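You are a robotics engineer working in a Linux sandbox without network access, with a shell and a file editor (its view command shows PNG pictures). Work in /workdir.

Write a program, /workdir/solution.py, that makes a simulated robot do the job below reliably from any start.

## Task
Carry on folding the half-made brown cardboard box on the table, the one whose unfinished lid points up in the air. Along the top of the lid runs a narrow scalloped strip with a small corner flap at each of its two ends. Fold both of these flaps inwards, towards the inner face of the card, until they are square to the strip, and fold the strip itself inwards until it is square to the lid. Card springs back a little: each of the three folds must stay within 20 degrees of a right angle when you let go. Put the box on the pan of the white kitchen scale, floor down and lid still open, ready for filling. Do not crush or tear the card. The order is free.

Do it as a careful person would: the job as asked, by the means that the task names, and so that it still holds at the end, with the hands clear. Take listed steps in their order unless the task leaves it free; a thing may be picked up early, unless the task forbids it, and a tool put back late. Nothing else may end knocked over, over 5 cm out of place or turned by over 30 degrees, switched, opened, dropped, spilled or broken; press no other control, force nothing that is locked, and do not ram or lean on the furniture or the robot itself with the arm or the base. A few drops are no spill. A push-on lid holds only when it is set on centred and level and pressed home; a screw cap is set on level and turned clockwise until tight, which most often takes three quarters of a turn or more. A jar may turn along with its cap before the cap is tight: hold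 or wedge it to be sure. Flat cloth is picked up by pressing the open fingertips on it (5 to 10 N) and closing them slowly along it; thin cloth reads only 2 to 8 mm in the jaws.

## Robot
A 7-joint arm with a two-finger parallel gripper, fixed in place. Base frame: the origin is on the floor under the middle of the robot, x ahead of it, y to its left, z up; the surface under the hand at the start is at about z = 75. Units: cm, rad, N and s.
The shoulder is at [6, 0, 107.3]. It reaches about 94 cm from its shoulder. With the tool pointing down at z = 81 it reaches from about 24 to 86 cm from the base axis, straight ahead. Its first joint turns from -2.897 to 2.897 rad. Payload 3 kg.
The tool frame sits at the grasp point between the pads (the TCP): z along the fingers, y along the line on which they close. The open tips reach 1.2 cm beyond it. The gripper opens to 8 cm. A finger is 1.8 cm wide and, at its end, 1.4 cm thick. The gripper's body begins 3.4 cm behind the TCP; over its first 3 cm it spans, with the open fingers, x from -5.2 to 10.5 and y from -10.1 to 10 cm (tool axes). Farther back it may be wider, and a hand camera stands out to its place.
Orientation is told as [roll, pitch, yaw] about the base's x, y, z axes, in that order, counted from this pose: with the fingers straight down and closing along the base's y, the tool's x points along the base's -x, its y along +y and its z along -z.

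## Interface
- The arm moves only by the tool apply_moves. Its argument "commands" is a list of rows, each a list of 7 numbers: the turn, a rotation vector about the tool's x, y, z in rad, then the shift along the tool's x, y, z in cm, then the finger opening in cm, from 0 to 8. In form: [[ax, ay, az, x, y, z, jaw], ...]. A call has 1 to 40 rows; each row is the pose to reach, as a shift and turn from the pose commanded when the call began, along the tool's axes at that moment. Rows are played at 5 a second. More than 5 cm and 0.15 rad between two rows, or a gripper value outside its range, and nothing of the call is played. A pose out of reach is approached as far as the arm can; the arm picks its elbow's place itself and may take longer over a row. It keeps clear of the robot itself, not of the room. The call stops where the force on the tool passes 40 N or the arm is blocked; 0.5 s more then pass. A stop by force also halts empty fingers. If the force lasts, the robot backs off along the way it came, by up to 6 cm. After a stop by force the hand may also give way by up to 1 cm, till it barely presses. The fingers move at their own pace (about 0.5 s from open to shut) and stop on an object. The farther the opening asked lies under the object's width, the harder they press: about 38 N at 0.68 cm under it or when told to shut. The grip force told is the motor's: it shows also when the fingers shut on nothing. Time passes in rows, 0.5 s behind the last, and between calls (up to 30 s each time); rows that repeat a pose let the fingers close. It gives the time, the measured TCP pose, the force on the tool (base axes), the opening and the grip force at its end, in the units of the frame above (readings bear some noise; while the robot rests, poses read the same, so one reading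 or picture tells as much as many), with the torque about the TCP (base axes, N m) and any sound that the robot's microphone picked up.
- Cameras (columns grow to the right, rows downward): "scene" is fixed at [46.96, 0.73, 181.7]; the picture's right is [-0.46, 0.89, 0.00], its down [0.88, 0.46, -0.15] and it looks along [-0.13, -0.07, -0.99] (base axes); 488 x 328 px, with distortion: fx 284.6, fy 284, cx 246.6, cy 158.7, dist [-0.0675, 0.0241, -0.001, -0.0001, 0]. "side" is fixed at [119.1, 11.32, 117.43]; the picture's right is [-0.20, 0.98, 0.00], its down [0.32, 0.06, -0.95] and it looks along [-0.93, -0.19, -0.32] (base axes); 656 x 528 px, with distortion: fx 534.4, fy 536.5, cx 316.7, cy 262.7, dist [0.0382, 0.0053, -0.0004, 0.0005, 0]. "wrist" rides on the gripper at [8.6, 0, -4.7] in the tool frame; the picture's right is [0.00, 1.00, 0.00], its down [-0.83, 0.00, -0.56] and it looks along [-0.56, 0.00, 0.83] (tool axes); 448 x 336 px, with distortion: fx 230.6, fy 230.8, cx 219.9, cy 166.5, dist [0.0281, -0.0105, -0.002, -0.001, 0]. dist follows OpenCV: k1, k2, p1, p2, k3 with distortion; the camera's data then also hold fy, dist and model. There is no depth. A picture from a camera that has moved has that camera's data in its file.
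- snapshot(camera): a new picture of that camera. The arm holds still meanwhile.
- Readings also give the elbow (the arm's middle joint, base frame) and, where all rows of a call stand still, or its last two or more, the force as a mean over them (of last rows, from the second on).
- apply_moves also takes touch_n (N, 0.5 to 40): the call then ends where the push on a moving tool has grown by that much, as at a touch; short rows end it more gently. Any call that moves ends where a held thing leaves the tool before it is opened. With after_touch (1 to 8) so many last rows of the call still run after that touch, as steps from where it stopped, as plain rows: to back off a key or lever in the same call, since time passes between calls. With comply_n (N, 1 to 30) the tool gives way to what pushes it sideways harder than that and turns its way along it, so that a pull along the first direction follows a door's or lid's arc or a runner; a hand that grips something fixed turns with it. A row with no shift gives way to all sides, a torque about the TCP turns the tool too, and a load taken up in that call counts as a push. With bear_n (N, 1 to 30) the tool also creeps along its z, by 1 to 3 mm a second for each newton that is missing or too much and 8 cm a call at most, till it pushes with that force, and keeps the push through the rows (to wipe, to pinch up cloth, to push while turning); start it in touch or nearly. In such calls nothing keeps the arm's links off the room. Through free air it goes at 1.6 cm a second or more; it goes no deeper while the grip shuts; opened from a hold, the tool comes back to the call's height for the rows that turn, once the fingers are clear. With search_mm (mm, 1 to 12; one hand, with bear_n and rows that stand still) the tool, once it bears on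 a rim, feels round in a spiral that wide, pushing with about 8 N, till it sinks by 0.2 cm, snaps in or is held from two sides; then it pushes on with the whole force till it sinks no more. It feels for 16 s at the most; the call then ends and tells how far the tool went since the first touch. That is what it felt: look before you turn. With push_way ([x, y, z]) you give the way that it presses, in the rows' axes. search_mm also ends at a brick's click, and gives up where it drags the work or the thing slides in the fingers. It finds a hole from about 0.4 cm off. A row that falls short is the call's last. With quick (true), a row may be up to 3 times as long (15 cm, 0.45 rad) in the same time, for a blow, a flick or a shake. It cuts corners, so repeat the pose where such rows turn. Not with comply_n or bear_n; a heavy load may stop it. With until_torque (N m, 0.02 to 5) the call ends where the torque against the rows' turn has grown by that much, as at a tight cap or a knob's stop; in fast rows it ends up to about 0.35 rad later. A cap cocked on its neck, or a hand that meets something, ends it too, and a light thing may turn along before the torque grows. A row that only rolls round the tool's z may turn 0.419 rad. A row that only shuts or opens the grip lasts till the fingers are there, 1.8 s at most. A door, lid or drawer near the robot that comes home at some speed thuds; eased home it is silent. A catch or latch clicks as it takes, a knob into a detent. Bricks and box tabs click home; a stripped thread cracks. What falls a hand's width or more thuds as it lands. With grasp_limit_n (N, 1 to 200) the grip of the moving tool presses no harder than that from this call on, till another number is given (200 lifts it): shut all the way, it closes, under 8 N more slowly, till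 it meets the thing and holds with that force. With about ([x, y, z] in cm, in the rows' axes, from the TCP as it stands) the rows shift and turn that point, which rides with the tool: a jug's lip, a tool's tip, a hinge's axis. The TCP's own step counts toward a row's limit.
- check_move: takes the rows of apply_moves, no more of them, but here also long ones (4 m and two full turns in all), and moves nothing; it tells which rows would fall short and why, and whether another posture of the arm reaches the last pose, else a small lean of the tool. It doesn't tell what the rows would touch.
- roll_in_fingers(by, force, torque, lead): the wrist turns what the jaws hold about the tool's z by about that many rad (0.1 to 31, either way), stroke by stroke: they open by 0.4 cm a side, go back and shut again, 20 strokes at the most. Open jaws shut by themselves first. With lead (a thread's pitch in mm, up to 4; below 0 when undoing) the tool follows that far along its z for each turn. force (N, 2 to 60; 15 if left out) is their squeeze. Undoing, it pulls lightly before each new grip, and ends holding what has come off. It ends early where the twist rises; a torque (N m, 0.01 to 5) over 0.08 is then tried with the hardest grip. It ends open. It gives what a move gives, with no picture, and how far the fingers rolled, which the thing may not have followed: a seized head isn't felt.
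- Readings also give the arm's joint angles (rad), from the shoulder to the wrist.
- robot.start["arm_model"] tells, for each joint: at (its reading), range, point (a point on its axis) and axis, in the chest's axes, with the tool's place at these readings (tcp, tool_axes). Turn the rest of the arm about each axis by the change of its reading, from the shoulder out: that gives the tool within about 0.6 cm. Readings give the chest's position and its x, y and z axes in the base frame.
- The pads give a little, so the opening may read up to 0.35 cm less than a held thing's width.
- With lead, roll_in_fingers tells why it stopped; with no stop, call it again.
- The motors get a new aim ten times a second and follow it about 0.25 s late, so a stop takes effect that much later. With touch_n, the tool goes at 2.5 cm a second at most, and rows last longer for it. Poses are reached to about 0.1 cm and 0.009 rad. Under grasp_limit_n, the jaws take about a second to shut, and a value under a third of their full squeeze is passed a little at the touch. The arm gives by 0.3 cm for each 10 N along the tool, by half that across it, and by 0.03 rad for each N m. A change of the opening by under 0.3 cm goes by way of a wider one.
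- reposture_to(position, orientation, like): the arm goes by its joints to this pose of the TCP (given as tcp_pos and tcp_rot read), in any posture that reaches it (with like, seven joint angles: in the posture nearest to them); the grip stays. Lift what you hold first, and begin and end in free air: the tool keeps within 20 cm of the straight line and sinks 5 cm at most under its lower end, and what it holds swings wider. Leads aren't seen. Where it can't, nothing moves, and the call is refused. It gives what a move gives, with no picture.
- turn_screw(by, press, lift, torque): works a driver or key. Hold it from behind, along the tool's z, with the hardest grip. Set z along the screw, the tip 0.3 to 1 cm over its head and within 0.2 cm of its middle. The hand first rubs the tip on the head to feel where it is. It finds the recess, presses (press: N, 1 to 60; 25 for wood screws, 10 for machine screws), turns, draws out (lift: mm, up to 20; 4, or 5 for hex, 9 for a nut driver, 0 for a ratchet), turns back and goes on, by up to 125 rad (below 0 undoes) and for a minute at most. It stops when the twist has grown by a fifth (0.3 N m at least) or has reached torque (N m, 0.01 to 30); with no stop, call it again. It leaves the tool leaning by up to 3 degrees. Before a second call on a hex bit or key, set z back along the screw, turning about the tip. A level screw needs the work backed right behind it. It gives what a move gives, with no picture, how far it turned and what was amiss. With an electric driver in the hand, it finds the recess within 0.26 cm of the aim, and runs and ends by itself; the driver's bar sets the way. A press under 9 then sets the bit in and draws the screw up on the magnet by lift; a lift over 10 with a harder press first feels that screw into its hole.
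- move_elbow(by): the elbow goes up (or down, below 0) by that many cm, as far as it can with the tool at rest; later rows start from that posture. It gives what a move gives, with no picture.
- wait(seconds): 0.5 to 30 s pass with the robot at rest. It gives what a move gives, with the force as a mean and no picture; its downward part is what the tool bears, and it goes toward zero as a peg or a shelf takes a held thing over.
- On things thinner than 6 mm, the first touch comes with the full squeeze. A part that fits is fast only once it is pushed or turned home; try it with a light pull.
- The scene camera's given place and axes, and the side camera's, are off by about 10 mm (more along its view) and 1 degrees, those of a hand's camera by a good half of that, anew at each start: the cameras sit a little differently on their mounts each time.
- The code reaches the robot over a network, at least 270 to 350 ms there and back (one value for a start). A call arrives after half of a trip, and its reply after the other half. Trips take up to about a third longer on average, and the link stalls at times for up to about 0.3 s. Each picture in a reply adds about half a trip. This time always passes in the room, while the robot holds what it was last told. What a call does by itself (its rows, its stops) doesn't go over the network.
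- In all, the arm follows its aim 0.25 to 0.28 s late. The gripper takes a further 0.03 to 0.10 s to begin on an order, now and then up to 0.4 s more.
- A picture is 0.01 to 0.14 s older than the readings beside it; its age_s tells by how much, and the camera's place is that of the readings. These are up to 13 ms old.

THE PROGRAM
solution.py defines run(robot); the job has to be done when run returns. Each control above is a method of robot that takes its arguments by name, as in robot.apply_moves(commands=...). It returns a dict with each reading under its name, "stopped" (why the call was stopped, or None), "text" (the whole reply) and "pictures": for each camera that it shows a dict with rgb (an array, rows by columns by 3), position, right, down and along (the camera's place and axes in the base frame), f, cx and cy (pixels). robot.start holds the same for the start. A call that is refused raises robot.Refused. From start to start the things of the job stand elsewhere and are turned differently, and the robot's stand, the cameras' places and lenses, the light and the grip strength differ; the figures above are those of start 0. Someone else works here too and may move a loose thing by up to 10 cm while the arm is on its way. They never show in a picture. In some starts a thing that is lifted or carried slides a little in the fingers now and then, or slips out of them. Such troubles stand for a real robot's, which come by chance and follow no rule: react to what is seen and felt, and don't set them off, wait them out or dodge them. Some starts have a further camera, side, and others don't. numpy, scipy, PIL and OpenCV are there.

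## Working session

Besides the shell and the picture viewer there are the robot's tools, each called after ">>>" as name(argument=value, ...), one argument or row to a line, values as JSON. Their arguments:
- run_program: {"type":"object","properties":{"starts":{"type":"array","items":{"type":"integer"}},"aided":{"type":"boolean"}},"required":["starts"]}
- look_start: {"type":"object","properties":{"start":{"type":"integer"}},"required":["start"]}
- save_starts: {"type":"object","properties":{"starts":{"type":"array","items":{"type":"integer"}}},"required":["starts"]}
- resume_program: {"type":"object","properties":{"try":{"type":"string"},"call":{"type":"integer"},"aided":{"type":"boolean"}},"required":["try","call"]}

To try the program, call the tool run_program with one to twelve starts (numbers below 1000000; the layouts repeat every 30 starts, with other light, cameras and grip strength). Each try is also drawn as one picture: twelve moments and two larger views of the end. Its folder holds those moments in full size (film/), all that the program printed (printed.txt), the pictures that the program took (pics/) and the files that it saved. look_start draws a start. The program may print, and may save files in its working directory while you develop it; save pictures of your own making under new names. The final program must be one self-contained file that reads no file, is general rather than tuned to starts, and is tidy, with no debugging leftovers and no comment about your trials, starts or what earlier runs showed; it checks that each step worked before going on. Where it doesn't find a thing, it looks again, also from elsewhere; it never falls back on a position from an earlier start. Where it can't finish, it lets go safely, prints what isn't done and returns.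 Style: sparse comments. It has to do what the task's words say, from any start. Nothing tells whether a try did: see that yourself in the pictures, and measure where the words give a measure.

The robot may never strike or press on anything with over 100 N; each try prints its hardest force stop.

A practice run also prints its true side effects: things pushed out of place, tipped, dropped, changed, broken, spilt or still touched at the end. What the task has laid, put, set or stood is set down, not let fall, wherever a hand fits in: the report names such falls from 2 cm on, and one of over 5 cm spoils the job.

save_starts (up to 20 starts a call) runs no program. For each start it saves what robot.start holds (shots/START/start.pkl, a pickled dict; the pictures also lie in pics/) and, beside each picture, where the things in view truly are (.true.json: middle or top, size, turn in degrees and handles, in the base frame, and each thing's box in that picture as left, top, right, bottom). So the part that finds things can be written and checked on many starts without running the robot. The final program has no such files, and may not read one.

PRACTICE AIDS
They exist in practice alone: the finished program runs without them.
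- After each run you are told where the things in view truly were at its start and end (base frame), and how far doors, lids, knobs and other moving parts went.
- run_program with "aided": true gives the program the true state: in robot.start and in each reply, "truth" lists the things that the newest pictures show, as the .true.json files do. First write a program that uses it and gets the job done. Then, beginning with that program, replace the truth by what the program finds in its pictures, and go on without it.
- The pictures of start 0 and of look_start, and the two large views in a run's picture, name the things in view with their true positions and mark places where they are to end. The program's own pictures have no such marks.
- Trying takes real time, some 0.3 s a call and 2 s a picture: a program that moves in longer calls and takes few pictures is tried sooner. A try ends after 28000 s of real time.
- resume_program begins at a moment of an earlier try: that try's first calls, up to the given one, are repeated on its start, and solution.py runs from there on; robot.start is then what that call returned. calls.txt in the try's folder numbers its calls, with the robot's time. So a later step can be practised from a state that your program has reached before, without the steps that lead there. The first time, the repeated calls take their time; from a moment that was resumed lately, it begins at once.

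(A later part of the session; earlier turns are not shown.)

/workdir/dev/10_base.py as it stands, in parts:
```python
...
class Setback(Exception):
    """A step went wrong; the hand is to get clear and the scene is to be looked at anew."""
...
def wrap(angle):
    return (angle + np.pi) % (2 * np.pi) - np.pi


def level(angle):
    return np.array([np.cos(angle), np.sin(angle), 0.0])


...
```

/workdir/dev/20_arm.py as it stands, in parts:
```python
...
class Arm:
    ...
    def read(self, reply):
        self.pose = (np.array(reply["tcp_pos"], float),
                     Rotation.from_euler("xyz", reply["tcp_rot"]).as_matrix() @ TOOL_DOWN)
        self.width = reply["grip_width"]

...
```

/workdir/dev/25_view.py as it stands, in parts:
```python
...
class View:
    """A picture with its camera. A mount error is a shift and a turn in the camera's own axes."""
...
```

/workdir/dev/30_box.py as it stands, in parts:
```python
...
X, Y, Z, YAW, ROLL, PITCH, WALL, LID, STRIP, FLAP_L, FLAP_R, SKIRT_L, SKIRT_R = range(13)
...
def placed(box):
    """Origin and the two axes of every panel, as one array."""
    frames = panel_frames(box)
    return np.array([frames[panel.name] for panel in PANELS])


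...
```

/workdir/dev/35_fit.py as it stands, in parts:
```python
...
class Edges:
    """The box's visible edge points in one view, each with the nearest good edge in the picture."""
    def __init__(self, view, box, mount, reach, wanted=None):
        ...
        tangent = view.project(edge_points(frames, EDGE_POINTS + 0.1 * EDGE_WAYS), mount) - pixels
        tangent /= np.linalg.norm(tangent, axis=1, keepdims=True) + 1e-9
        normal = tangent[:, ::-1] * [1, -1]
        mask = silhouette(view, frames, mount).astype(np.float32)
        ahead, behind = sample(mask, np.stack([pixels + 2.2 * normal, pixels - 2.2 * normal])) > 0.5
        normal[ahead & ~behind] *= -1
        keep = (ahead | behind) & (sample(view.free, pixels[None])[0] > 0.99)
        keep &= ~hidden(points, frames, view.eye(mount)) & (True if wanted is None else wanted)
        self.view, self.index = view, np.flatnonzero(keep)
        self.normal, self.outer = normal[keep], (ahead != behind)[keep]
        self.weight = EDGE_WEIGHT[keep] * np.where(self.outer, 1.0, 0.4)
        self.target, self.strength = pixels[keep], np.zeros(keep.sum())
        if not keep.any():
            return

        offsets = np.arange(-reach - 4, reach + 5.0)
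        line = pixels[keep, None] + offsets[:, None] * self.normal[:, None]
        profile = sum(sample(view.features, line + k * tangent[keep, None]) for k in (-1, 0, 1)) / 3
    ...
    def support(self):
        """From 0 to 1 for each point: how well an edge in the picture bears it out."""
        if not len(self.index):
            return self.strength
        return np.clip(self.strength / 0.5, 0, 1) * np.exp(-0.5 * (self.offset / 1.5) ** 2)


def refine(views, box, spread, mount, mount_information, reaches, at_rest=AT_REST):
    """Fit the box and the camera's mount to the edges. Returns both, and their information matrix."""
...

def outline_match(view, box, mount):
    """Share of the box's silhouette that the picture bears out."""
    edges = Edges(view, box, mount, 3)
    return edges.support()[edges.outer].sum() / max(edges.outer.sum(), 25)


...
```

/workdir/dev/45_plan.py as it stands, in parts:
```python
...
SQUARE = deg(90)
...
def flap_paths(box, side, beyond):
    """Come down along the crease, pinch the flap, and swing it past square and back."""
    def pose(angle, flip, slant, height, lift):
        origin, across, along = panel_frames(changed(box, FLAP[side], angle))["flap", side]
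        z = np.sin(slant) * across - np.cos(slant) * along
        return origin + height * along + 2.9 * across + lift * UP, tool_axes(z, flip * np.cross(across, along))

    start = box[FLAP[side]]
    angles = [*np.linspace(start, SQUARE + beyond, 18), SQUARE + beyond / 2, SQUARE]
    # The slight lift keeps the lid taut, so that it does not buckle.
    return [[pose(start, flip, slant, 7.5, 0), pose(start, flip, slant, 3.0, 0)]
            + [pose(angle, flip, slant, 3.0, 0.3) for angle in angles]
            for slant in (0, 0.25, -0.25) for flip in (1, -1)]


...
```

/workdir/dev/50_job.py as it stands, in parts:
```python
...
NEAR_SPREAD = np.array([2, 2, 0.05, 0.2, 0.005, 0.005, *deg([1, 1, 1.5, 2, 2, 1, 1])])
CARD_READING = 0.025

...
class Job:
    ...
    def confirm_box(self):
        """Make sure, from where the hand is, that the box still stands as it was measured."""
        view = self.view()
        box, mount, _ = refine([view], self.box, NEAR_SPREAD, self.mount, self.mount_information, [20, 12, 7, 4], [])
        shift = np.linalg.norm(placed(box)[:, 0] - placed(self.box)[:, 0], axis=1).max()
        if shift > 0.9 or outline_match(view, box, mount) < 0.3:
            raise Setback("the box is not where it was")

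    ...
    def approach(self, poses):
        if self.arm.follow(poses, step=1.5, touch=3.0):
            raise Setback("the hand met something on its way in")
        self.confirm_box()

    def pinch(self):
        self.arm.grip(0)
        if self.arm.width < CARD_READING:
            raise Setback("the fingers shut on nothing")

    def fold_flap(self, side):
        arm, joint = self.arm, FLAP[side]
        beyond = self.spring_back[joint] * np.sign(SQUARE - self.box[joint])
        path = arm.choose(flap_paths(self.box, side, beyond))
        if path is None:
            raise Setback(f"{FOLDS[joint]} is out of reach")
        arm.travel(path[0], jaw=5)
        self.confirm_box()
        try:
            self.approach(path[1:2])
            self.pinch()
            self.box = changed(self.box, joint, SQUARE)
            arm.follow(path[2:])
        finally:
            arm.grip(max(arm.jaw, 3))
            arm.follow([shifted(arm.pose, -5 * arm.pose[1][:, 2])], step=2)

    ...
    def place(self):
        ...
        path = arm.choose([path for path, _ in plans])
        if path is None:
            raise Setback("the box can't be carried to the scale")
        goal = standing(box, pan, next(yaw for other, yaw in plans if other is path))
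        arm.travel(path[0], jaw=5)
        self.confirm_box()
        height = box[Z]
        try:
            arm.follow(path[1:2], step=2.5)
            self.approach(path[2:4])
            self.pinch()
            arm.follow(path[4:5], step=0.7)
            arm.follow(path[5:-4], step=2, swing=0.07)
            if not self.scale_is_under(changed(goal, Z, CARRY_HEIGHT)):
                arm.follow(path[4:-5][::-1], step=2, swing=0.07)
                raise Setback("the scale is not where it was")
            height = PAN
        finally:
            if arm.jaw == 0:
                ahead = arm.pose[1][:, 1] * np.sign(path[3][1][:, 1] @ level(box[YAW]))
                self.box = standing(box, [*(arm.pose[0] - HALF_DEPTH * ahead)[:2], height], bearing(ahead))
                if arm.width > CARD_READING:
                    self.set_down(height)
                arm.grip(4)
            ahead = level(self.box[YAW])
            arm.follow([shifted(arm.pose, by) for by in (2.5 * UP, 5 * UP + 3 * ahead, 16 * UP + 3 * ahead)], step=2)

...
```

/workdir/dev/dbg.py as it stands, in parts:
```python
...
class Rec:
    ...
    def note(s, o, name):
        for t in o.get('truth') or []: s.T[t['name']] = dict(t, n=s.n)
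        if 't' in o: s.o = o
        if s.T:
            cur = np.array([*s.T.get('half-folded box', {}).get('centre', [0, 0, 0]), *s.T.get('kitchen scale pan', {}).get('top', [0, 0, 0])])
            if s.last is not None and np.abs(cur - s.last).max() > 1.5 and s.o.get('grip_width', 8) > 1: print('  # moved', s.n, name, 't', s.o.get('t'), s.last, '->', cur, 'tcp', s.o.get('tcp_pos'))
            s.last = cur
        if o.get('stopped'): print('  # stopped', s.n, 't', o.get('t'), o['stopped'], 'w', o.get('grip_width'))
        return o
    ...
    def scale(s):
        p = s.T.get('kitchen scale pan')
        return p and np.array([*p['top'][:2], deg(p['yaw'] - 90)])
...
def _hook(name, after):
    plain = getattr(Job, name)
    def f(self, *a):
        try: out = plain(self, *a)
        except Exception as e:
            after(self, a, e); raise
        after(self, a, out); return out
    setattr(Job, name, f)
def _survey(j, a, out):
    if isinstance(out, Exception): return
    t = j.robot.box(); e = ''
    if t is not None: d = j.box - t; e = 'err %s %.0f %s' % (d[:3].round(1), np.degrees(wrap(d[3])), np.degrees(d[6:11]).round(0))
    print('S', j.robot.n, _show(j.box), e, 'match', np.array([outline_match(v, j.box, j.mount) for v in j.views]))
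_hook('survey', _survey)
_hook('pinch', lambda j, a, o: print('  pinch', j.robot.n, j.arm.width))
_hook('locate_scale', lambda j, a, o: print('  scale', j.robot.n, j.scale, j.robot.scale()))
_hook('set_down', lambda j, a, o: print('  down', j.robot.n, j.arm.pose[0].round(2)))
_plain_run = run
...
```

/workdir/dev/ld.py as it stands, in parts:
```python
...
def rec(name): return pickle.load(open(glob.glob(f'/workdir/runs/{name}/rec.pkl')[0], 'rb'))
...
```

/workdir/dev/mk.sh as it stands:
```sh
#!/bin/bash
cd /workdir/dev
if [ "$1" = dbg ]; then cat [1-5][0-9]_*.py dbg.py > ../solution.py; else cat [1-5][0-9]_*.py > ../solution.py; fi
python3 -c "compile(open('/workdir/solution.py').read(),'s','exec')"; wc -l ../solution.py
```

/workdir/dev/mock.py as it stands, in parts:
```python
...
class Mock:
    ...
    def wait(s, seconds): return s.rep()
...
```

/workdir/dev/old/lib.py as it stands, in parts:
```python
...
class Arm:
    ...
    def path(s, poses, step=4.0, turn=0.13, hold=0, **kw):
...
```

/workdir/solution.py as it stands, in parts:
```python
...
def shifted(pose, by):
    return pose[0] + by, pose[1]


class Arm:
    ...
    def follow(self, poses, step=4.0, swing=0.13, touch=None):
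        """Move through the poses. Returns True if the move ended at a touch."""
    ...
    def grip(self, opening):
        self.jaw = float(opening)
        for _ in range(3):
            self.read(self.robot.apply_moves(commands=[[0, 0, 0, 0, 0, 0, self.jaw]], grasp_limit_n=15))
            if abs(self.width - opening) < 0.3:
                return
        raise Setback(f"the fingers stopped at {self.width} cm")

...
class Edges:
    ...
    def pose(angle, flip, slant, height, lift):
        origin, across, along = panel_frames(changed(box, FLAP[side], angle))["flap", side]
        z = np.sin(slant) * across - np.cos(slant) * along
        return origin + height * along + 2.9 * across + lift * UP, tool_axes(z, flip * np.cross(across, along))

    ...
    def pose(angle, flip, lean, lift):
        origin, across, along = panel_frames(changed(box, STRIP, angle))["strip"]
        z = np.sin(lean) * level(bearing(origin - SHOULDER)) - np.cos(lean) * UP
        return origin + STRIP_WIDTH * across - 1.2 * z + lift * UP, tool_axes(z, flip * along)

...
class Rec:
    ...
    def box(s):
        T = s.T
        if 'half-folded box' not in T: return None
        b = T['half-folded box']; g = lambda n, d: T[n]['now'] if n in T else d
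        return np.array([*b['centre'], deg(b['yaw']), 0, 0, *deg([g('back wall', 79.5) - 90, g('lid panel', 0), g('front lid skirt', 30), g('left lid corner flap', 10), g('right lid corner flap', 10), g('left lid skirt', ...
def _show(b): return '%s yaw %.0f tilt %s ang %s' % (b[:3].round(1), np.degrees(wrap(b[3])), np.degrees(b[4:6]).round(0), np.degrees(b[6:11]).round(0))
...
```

>>> resume_program(
  try="010_start6",
  call=34,
  aided=true,
)

```text
start 6: the program ran to its end; ended at 94 s after 13 calls; force stops 0; side effects: none; picture: runs/011_start6/film.png
truly, at the start (base frame, cm): right lid corner flap middle [42.5, 60.6, 95.9], turned to 10.0 degrees (shut 90.0, open 0.0); left lid corner flap middle [49.1, 41.0, 95.9], turned to 10.0 degrees (shut 90.0, open 0.0); front lid skirt middle [45.5, 50.7, 96.0], turned to 30.0 degrees (shut 90.0, open 0.0); half-folded box middle [53.8, 53.5, 75.0], turned 19.0 degrees; kitchen scale pan top [25.0, 74.7, 76.8], turned 0.0 degrees; lid left locking tongue middle [48.5, 40.5, 92.2], turned to -0.0 degrees (shut 11.0, open 0.0); left lid skirt middle [49.3, 40.9, 87.5], turned to -0.0 degrees (shut 90.0, open 0.0)
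truly, at the end (base frame, cm): right lid corner flap middle [43.3, 59.1, 95.6], turned to 90.1 degrees (shut 90.0, open 0.0); left lid corner flap middle [48.5, 43.6, 95.6], turned to 90.1 degrees (shut 90.0, open 0.0); front lid skirt middle [43.9, 50.7, 96.0], turned to 25.1 degrees (shut 90.0, open 0.0); half-folded box middle [52.8, 53.6, 75.0], turned 18.0 degrees; kitchen scale pan top [25.0, 74.7, 76.8], turned 0.0 degrees; lid right locking tongue middle [40.5, 60.7, 92.1], turned to -0.0 degrees (shut 11.0, open 0.0); lid left locking tongue middle [47.2, 40.5, 92.1], turned to -0.0 degrees (shut 11.0, open 0.0); lid panel middle [44.7, 50.9, 87.9], turned to -1.3 degrees (shut 90.0, open 0.0); right lid skirt middle [41.4, 60.9, 87.5], turned to -0.1 degrees (shut 90.0, open 0.0); left lid skirt middle [48.1, 41.0, 87.5], turned to -0.1 degrees (shut 90.0, open 0.0); back wall middle [46.5, 51.5, 78.5], turned to 79.2 degrees (shut 90.0, open 0.0); back right locking tongue middle [47.0, 60.1, 79.4], turned to 0.0 degrees (shut 25.0, open 0.0); back left locking tongue middle [52.1, 44.9, 79.4], turned to -0.0 degrees (shut 25.0, open 0.0); back right corner flap middle [46.6, 59.7, 78.8], turned to 93.0 degrees (shut 90.0, open 0.0); back left corner flap middle [51.5, 45.1, 78.8], turned to 93.0 degrees (shut 90.0, open 0.0); right wall middle [50.3, 61.2, 78.3], turned to 90.0 degrees (shut 90.0, open 0.0)
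truly, parts that move: right lid corner flap turns from 90 (shut) to 0 (open) degrees: 10 at the start, 10 to 90.7 on the way, 90.1 at the end; left lid corner flap turns from 90 (shut) to 0 (open) degrees: 10 at the start, 9.3 to 102.3 on the way, 90.1 at the end; front lid skirt turns from 90 (shut) to 0 (open) degrees: 30 at the start, 24.7 to 30 on the way, 25.1 at the end; lid left locking tongue turns from 11 (shut) to 0 (open) degrees: -0 at the start, -0 to -0 on the way, -0 at the end; left lid skirt turns from 90 (shut) to 0 (open) degrees: -0 at the start, -0.1 to -0 on the way, -0.1 at the end; lid right locking tongue turns from 11 (shut) to 0 (open) degrees: -0 at the start, -0 to -0 on the way, -0 at the end; lid panel turns from 90 (shut) to 0 (open) degrees: -0 at the start, -1.4 to -0 on the way, -1.3 at the end; right lid skirt turns from 90 (shut) to 0 (open) degrees: -0 at the start, -0.1 to -0 on the way, -0.1 at the end
at [53.1 53.8 75. ] yaw 19 tilt [0. 0.] ang [-11.  -0.  26.  10.  91.] [-11.4  -0.4  26.3] tilt 0 F [0.5, -0.5, 0.5] w 5.01 el [21.33, 10.02, 134.13]
grip [53.1 53.8 75.1] yaw 19 tilt [0. 0.] ang [-12.  -1.  27.   9.  91.] [-12.32  -0.97  26.82] tilt 0 F [0.2, -0.6, 0.6] w 0.07 el [21.33, 10.02, 134.13]
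fold 2 [53.1 53.7 75.1] yaw 19 tilt [0. 0.] ang [-11.  -1.  26.  21.  91.] [-11.    -1.09  25.79] tilt 0 F [0.2, 0.3, 0.8] w 0.07 el [22.45, 9.93, 133.84]
fold 5 [53.1 53.6 75.1] yaw 19 tilt [0. 0.] ang [-11.  -1.  26.  37.  90.] [-10.72  -1.38  26.01] tilt 0 F [0.6, -0.5, 1.5] w 0.07 el [23.08, 10.29, 133.29]
fold 8 [53.  53.6 75.1] yaw 18 tilt [0. 0.] ang [-10.  -1.  25.  54.  90.] [-10.43  -1.32  25.38] tilt 0 F [0.7, -0.4, 0.1] w 0.07 el [23.95, 10.04, 132.47]
fold 11 [53.  53.6 75.1] yaw 19 tilt [0. 0.] ang [-11.  -1.  26.  70.  90.] [-10.89  -1.2   25.9 ] tilt 0 F [0.2, -0.3, 0.1] w 0.07 el [24.63, 10.09, 132.01]
fold 14 [52.9 53.7 75.1] yaw 19 tilt [0. 0.] ang [-11.  -1.  26.  86.  90.] [-10.77  -1.32  25.5 ] tilt 0 F [0.2, -0.2, 0.1] w 0.07 el [25.02, 10.22, 131.81]
fold 17 [52.9 53.7 75.1] yaw 19 tilt [0. 0.] ang [-11.  -1.  26. 102.  90.] [-11.12  -1.38  25.9 ] tilt 0 F [-0.9, -1.3, 0.7] w 0.07 el [25.64, 9.98, 131.27]
fold 20 [52.8 53.6 75.1] yaw 18 tilt [0. 0.] ang [-10.  -1.  25.  90.  90.] [-10.08  -1.32  24.7 ] tilt 0 F [0.5, -0.7, 0.1] w 0.07 el [25.41, 10.22, 131.69]
open [52.8 53.6 75. ] yaw 18 tilt [0. 0.] ang [-11.  -1.  25.  90.  90.] [-10.77  -1.32  25.1 ] tilt 0 F [0.0, 0.7, 0.1] w 2.99 el [25.41, 10.22, 131.69]
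out [52.8 53.6 75. ] yaw 18 tilt [0. 0.] ang [-11.  -1.  25.  90.  90.] [-10.77  -1.32  25.1 ] tilt 0 F [-0.1, 0.8, -0.8] w 2.99 el [24.97, 10.32, 131.79]
view [52.8 53.6 75. ] yaw 18 tilt [0. 0.] ang [-11.  -1.  25.  90.  90.] [-10.77  -1.32  25.1 ] tilt 0 F [-0.2, -0.3, 0.5] w 8.01 el [20.23, 9.32, 135.49]
view [52.8 53.6 75. ] yaw 18 tilt [0. 0.] ang [-11.  -1.  25.  90.  90.] [-10.77  -1.32  25.1 ] tilt 0 F [0.2, -0.5, -0.8] w 8.01 el [12.23, 6.28, 138.59]
view [52.8 53.6 75. ] yaw 18 tilt [0. 0.] ang [-11.  -1.  25.  90.  90.] [-10.77  -1.32  25.1 ] tilt 0 F [-0.5, 0.7, -0.1] w 8.01 el [12.77, 8.03, 138.17]
```

```bash
cd /workdir/dev && cat > exp.py <<'E'

def run(robot):
    r = Rec(robot); arm = Arm(r); arm.jaw = 0.0
    def show(tag): print(tag, _show(r.box()), 'tilt', r.T['half-folded box']['tilt'], 'F', r.o['wrist_force'], 'w', arm.width, 'tcp', arm.pose[0], 'el', r.o.get('elbow'))
    show('after fold'); print(robot.start['text'][:600])
    arm.grip(3); show('open')
    arm.follow([shifted(arm.pose, -5 * arm.pose[1][:, 2])], step=2); show('out')
E
./mk.sh dbg; cat exp.py >> ../solution.py
```

```text
1016 ../solution.py
```

>>> resume_program(
  try="010_start6",
  call=36,
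  aided=true,
)

```text
start 6: the program ran to its end; ended at 79 s after 2 calls; force stops 0; side effects: none; picture: runs/012_start6/film.png
truly, at the start (base frame, cm): right lid corner flap middle [42.5, 60.6, 95.9], turned to 10.0 degrees (shut 90.0, open 0.0); left lid corner flap middle [49.1, 41.0, 95.9], turned to 10.0 degrees (shut 90.0, open 0.0); front lid skirt middle [45.5, 50.7, 96.0], turned to 30.0 degrees (shut 90.0, open 0.0); half-folded box middle [53.8, 53.5, 75.0], turned 19.0 degrees; kitchen scale pan top [25.0, 74.7, 76.8], turned 0.0 degrees; lid left locking tongue middle [48.5, 40.5, 92.2], turned to -0.0 degrees (shut 11.0, open 0.0); left lid skirt middle [49.3, 40.9, 87.5], turned to -0.0 degrees (shut 90.0, open 0.0)
truly, at the end (base frame, cm): right lid corner flap middle [40.6, 58.0, 95.0], turned to 90.3 degrees (shut 90.0, open 0.0); left lid corner flap middle [46.4, 42.6, 95.0], turned to 87.9 degrees (shut 90.0, open 0.0); front lid skirt middle [41.5, 49.6, 95.2], turned to 30.5 degrees (shut 90.0, open 0.0); half-folded box middle [53.1, 53.9, 75.0], turned 21.0 degrees; kitchen scale pan top [25.0, 74.7, 76.8], turned 0.0 degrees; lid left locking tongue middle [45.7, 39.8, 91.4], turned to -0.0 degrees (shut 11.0, open 0.0); left lid skirt middle [47.4, 40.5, 87.0], turned to -0.0 degrees (shut 90.0, open 0.0); lid panel middle [43.5, 50.3, 87.4], turned to -7.2 degrees (shut 90.0, open 0.0); back left locking tongue middle [52.6, 45.2, 79.4], turned to -0.0 degrees (shut 25.0, open 0.0); lid right locking tongue middle [38.2, 59.7, 91.4], turned to -0.0 degrees (shut 11.0, open 0.0); back left corner flap middle [51.7, 45.2, 79.0], turned to 93.0 degrees (shut 90.0, open 0.0); left wall middle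 [55.9, 46.5, 78.3], turned to 90.0 degrees (shut 90.0, open 0.0); right lid skirt middle [39.9, 60.2, 87.0], turned to -0.0 degrees (shut 90.0, open 0.0); front left corner flap middle [58.7, 47.7, 78.5], turned to 90.0 degrees (shut 90.0, open 0.0); back wall middle [46.6, 51.5, 78.4], turned to 74.4 degrees (shut 90.0, open 0.0); front wall middle [58.7, 56.1, 78.5], turned to 90.0 degrees (shut 90.0, open 0.0)
truly, parts that move: right lid corner flap turns from 90 (shut) to 0 (open) degrees: 10 at the start, 10 to 90.7 on the way, 90.3 at the end; left lid corner flap turns from 90 (shut) to 0 (open) degrees: 10 at the start, 9.2 to 88.3 on the way, 87.9 at the end; front lid skirt turns from 90 (shut) to 0 (open) degrees: 30 at the start, 26.3 to 30.5 on the way, 30.5 at the end; lid left locking tongue turns from 11 (shut) to 0 (open) degrees: -0 at the start, -0 to -0 on the way, -0 at the end; left lid skirt turns from 90 (shut) to 0 (open) degrees: -0 at the start, -0 to -0 on the way, -0 at the end; lid panel turns from 90 (shut) to 0 (open) degrees: -0.4 at the start, -11.2 to -0.4 on the way, -7.2 at the end; back left locking tongue turns from 25 (shut) to 0 (open) degrees: -0 at the start, -0 to -0 on the way, -0 at the end; back left corner flap turns from 90 (shut) to 0 (open) degrees: 93 at the start, 93 to 93 on the way, 93 at the end
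after fold [53.1 53.9 75.1] yaw 20 tilt [0. 0.] ang [ -5. -11.  30.  88.  90.] tilt 0 F [-0.3, -0.5, 1.5] w 0.08 tcp [49.91 43.83 96.25] el [25.84, 10.02, 131.36]
t: 76.4
tcp_pos: [49.91, 43.83, 96.25]
tcp_rot: [0.002, -0.243, -2.819]
wrist_force: [-0.3, -0.5, 1.5]
wrist_torque: [-0.05, 0.04, 0.04]
grip_width: 0.08
finger_force: 26.7
joint angles: [0.278, 0.52, 0.565, 1.688, -0.168, 1.23, -2.58]
elbow: [25.84, 10.02, 131.36]
joints allow a turn about the tool's z of: [4.887, -1.396]
chest position: [0.01, 0.01, 107.31]
chest axes: [[1.0, 0.0, 0.0], [0.0, 1.0, 0.0], [0.0, 0.0, 1.0]]
open [53.1 53.9 75. ] yaw 21 tilt [0. 0.] ang [-16.  -7.  30.  88.  90.] tilt 0 F [-0.6, 0.1, -0.6] w 2.97 tcp [49.89 43.83 96.22] el [25.68, 10.34, 130.93]
out [53.1 53.9 75. ] yaw 21 tilt [0. 0.] ang [-16.  -7.  30.  88.  90.] tilt 0 F [0.6, 0.6, -1.9] w 2.97 tcp [ 51.13  44.42 101.29] el [25.29, 10.5, 131.58]
```

```bash
cd /workdir/dev && python3 - <<'E'
s=open('35_fit.py').read()
s=s.replace("        self.view, self.index = view, np.flatnonzero(keep)\n","        self.view, self.index, self.reach = view, np.flatnonzero(keep), reach\n")
s=s.replace("np.exp(-0.5 * (self.offset / 1.5) ** 2)","np.exp(-2 * (self.offset / self.reach) ** 2)")
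s=s.replace("def outline_match(view, box, mount):","def outline_match(view, box, mount, reach=3):").replace("    edges = Edges(view, box, mount, 3)\n    return edges.support()","    edges = Edges(view, box, mount, reach)\n    return edges.support()")
open('35_fit.py','w').write(s)
s=open('45_plan.py').read()
s=s.replace("np.linspace(start, SQUARE + beyond, 18), SQUARE + beyond / 2, SQUARE]","np.linspace(start, SQUARE + beyond, 28), *np.linspace(SQUARE + beyond, SQUARE, 4)]").replace("angles = [*np","angles = [start, *np").replace("3.0, 0.3) for angle","3.0, 0.5) for angle")
open('45_plan.py','w').write(s)
E
cat > t11.py <<'E'
from t3 import *
rng=np.random.default_rng(0); R={}
for name in sys.argv[1:]:
    seen=0
    for x in rec(name)['log']:
        if x['tag'].startswith('confirm_box'):
            if 'confirm_box<place' in x['tag']:
                seen+=1
                if seen>1: continue
            v=View(x['pic'],x['width'])
            for k in range(13):
                g=x['est'].copy()
                if k: g[:3]+=rng.uniform(2,10)*level(rng.uniform(0,7)); g[YAW]+=rng.normal(0,.1)
                box,mm,_=refine([v],g,NEAR_SPREAD,x['mount'],x['MI'],[20,12,7,4],[]); sh=np.linalg.norm(placed(box)[:,0]-placed(g)[:,0],axis=1).max()
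                R.setdefault((x['tag'][12:26],k>0),[]).append([sh]+[outline_match(v,box,mm,r) for r in(3,5,8)])
for (tag,bad),r in sorted(R.items()):
    r=np.array(r)
    if bad: print(tag,'moved',len(r),'small shift',(r[:,0]<1).sum(),'max match',r[r[:,0]<1,1:].max(0) if (r[:,0]<1).any() else '')
    else: print(tag,'still',len(r),'max shift %.2f'%r[:,0].max(),'min match',r[:,1:].min(0))
E
python3 t11.py 010_start0 010_start1 010_start6 010_start12
```

```text
approach<fold_ still 8 max shift 0.27 min match [0.77 0.79 0.8 ]
approach<fold_ moved 96 small shift 31 max match [0.24 0.28 0.33]
approach<place still 2 max shift 0.42 min match [0.36 0.5  0.65]
approach<place moved 24 small shift 11 max match [0.5  0.65 0.72]
fold_flap<<lam still 8 max shift 0.27 min match [0.82 0.84 0.86]
fold_flap<<lam moved 96 small shift 34 max match [0.29 0.34 0.4 ]
fold_strip<wor still 4 max shift 0.10 min match [0.87 0.92 0.94]
fold_strip<wor moved 48 small shift 8 max match [0.18 0.23 0.27]
place<work still 4 max shift 0.23 min match [0.81 0.88 0.92]
place<work moved 48 small shift 9 max match [0.32 0.35 0.38]
```

```bash
cd /workdir/dev && python3 - <<'E'
s=open('50_job.py').read()
s=s.replace("outline_match(view, box, mount) < 0.3:","outline_match(view, box, mount, 5) < 0.45:")
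s=s.replace('''        if self.arm.follow(poses, step=1.5, touch=3.0):
            raise Setback("the hand met something on its way in")
        self.confirm_box()
''','''        if self.arm.follow(poses, step=1.5, touch=3.0):
            raise Setback("the hand met something on its way in")
''')
s=s.replace('''            self.approach(path[1:2])
''','''            self.approach(path[1:2])
            self.confirm_box()
''')
s=s.replace('''            arm.follow(path[1:2], step=2.5)
            self.approach(path[2:4])
''','''            arm.follow(path[1:2], step=2.5)
            self.confirm_box()
            self.approach(path[2:4])
''')
s=s.replace('''        self.arm.grip(0)
        if self.arm.width < CARD_READING:
            raise Setback("the fingers shut on nothing")
''','''        self.arm.grip(0)
        if not self.holding():
            raise Setback("the fingers shut on nothing")
''')
s=s.replace('''    def pinch(self):''','''    def holding(self):
        """Whether there is card between the shut fingers; it is barely thicker than the reading's noise."""
        readings = [self.arm.width]
        while len(readings) < 5 and abs(np.mean(readings) - CARD_READING) < 0.025:
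            self.arm.read(self.robot.wait(seconds=0.5))
            readings.append(self.arm.width)
        return np.mean(readings) > CARD_READING

    def pinch(self):''')
s=s.replace("if arm.width > CARD_READING:","if self.holding():").replace("CARD_READING = 0.025","CARD_READING = 0.033")
open('50_job.py','w').write(s)
s=open('dbg.py').read()
s=s.replace("""    print('S', j.robot.n, _show(j.box), e, 'match', np.array([outline_match(v, j.box, j.mount) for v in j.views]))""","""    print('S', j.robot.n, *np.degrees(j.box[6:11]).round().astype(int), e, 'm %.2f' % min(outline_match(v, j.box, j.mount) for v in j.views))""")
s=s.replace("""e = 'err %s %.0f %s' % (d[:3].round(1), np.degrees(wrap(d[3])), np.degrees(d[6:11]).round(0))""","""e = 'err %.1f %.0f' % (np.abs(d[:3]).max(), np.abs(np.degrees(d[8:11])).max())""")
s=s.replace("""_hook('pinch', lambda j, a, o: print('  pinch', j.robot.n, j.arm.width))""","""_hook('pinch', lambda j, a, o: j.arm.width < .05 and print('  pinch', j.robot.n, j.arm.width))""")
s=s.replace("""print('  scale', j.robot.n, j.scale, j.robot.scale())""","""print('  scale', j.robot.n, None if j.scale is None or j.robot.scale() is None else np.linalg.norm((j.scale - j.robot.scale())[:2]).round(1))""")
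s=s.replace("""_hook('set_down', lambda j, a, o: print('  down', j.robot.n, j.arm.pose[0].round(2)))""","""_hook('set_down', lambda j, a, o: print('  down', j.robot.n, j.arm.pose[0][2].round(2)))""")
s=s.replace("if o.get('stopped'): print","if o.get('stopped') and 'as much as was asked' not in o['stopped']: print")
open('dbg.py','w').write(s)
E
./mk.sh dbg
```

```text
1025 ../solution.py
```

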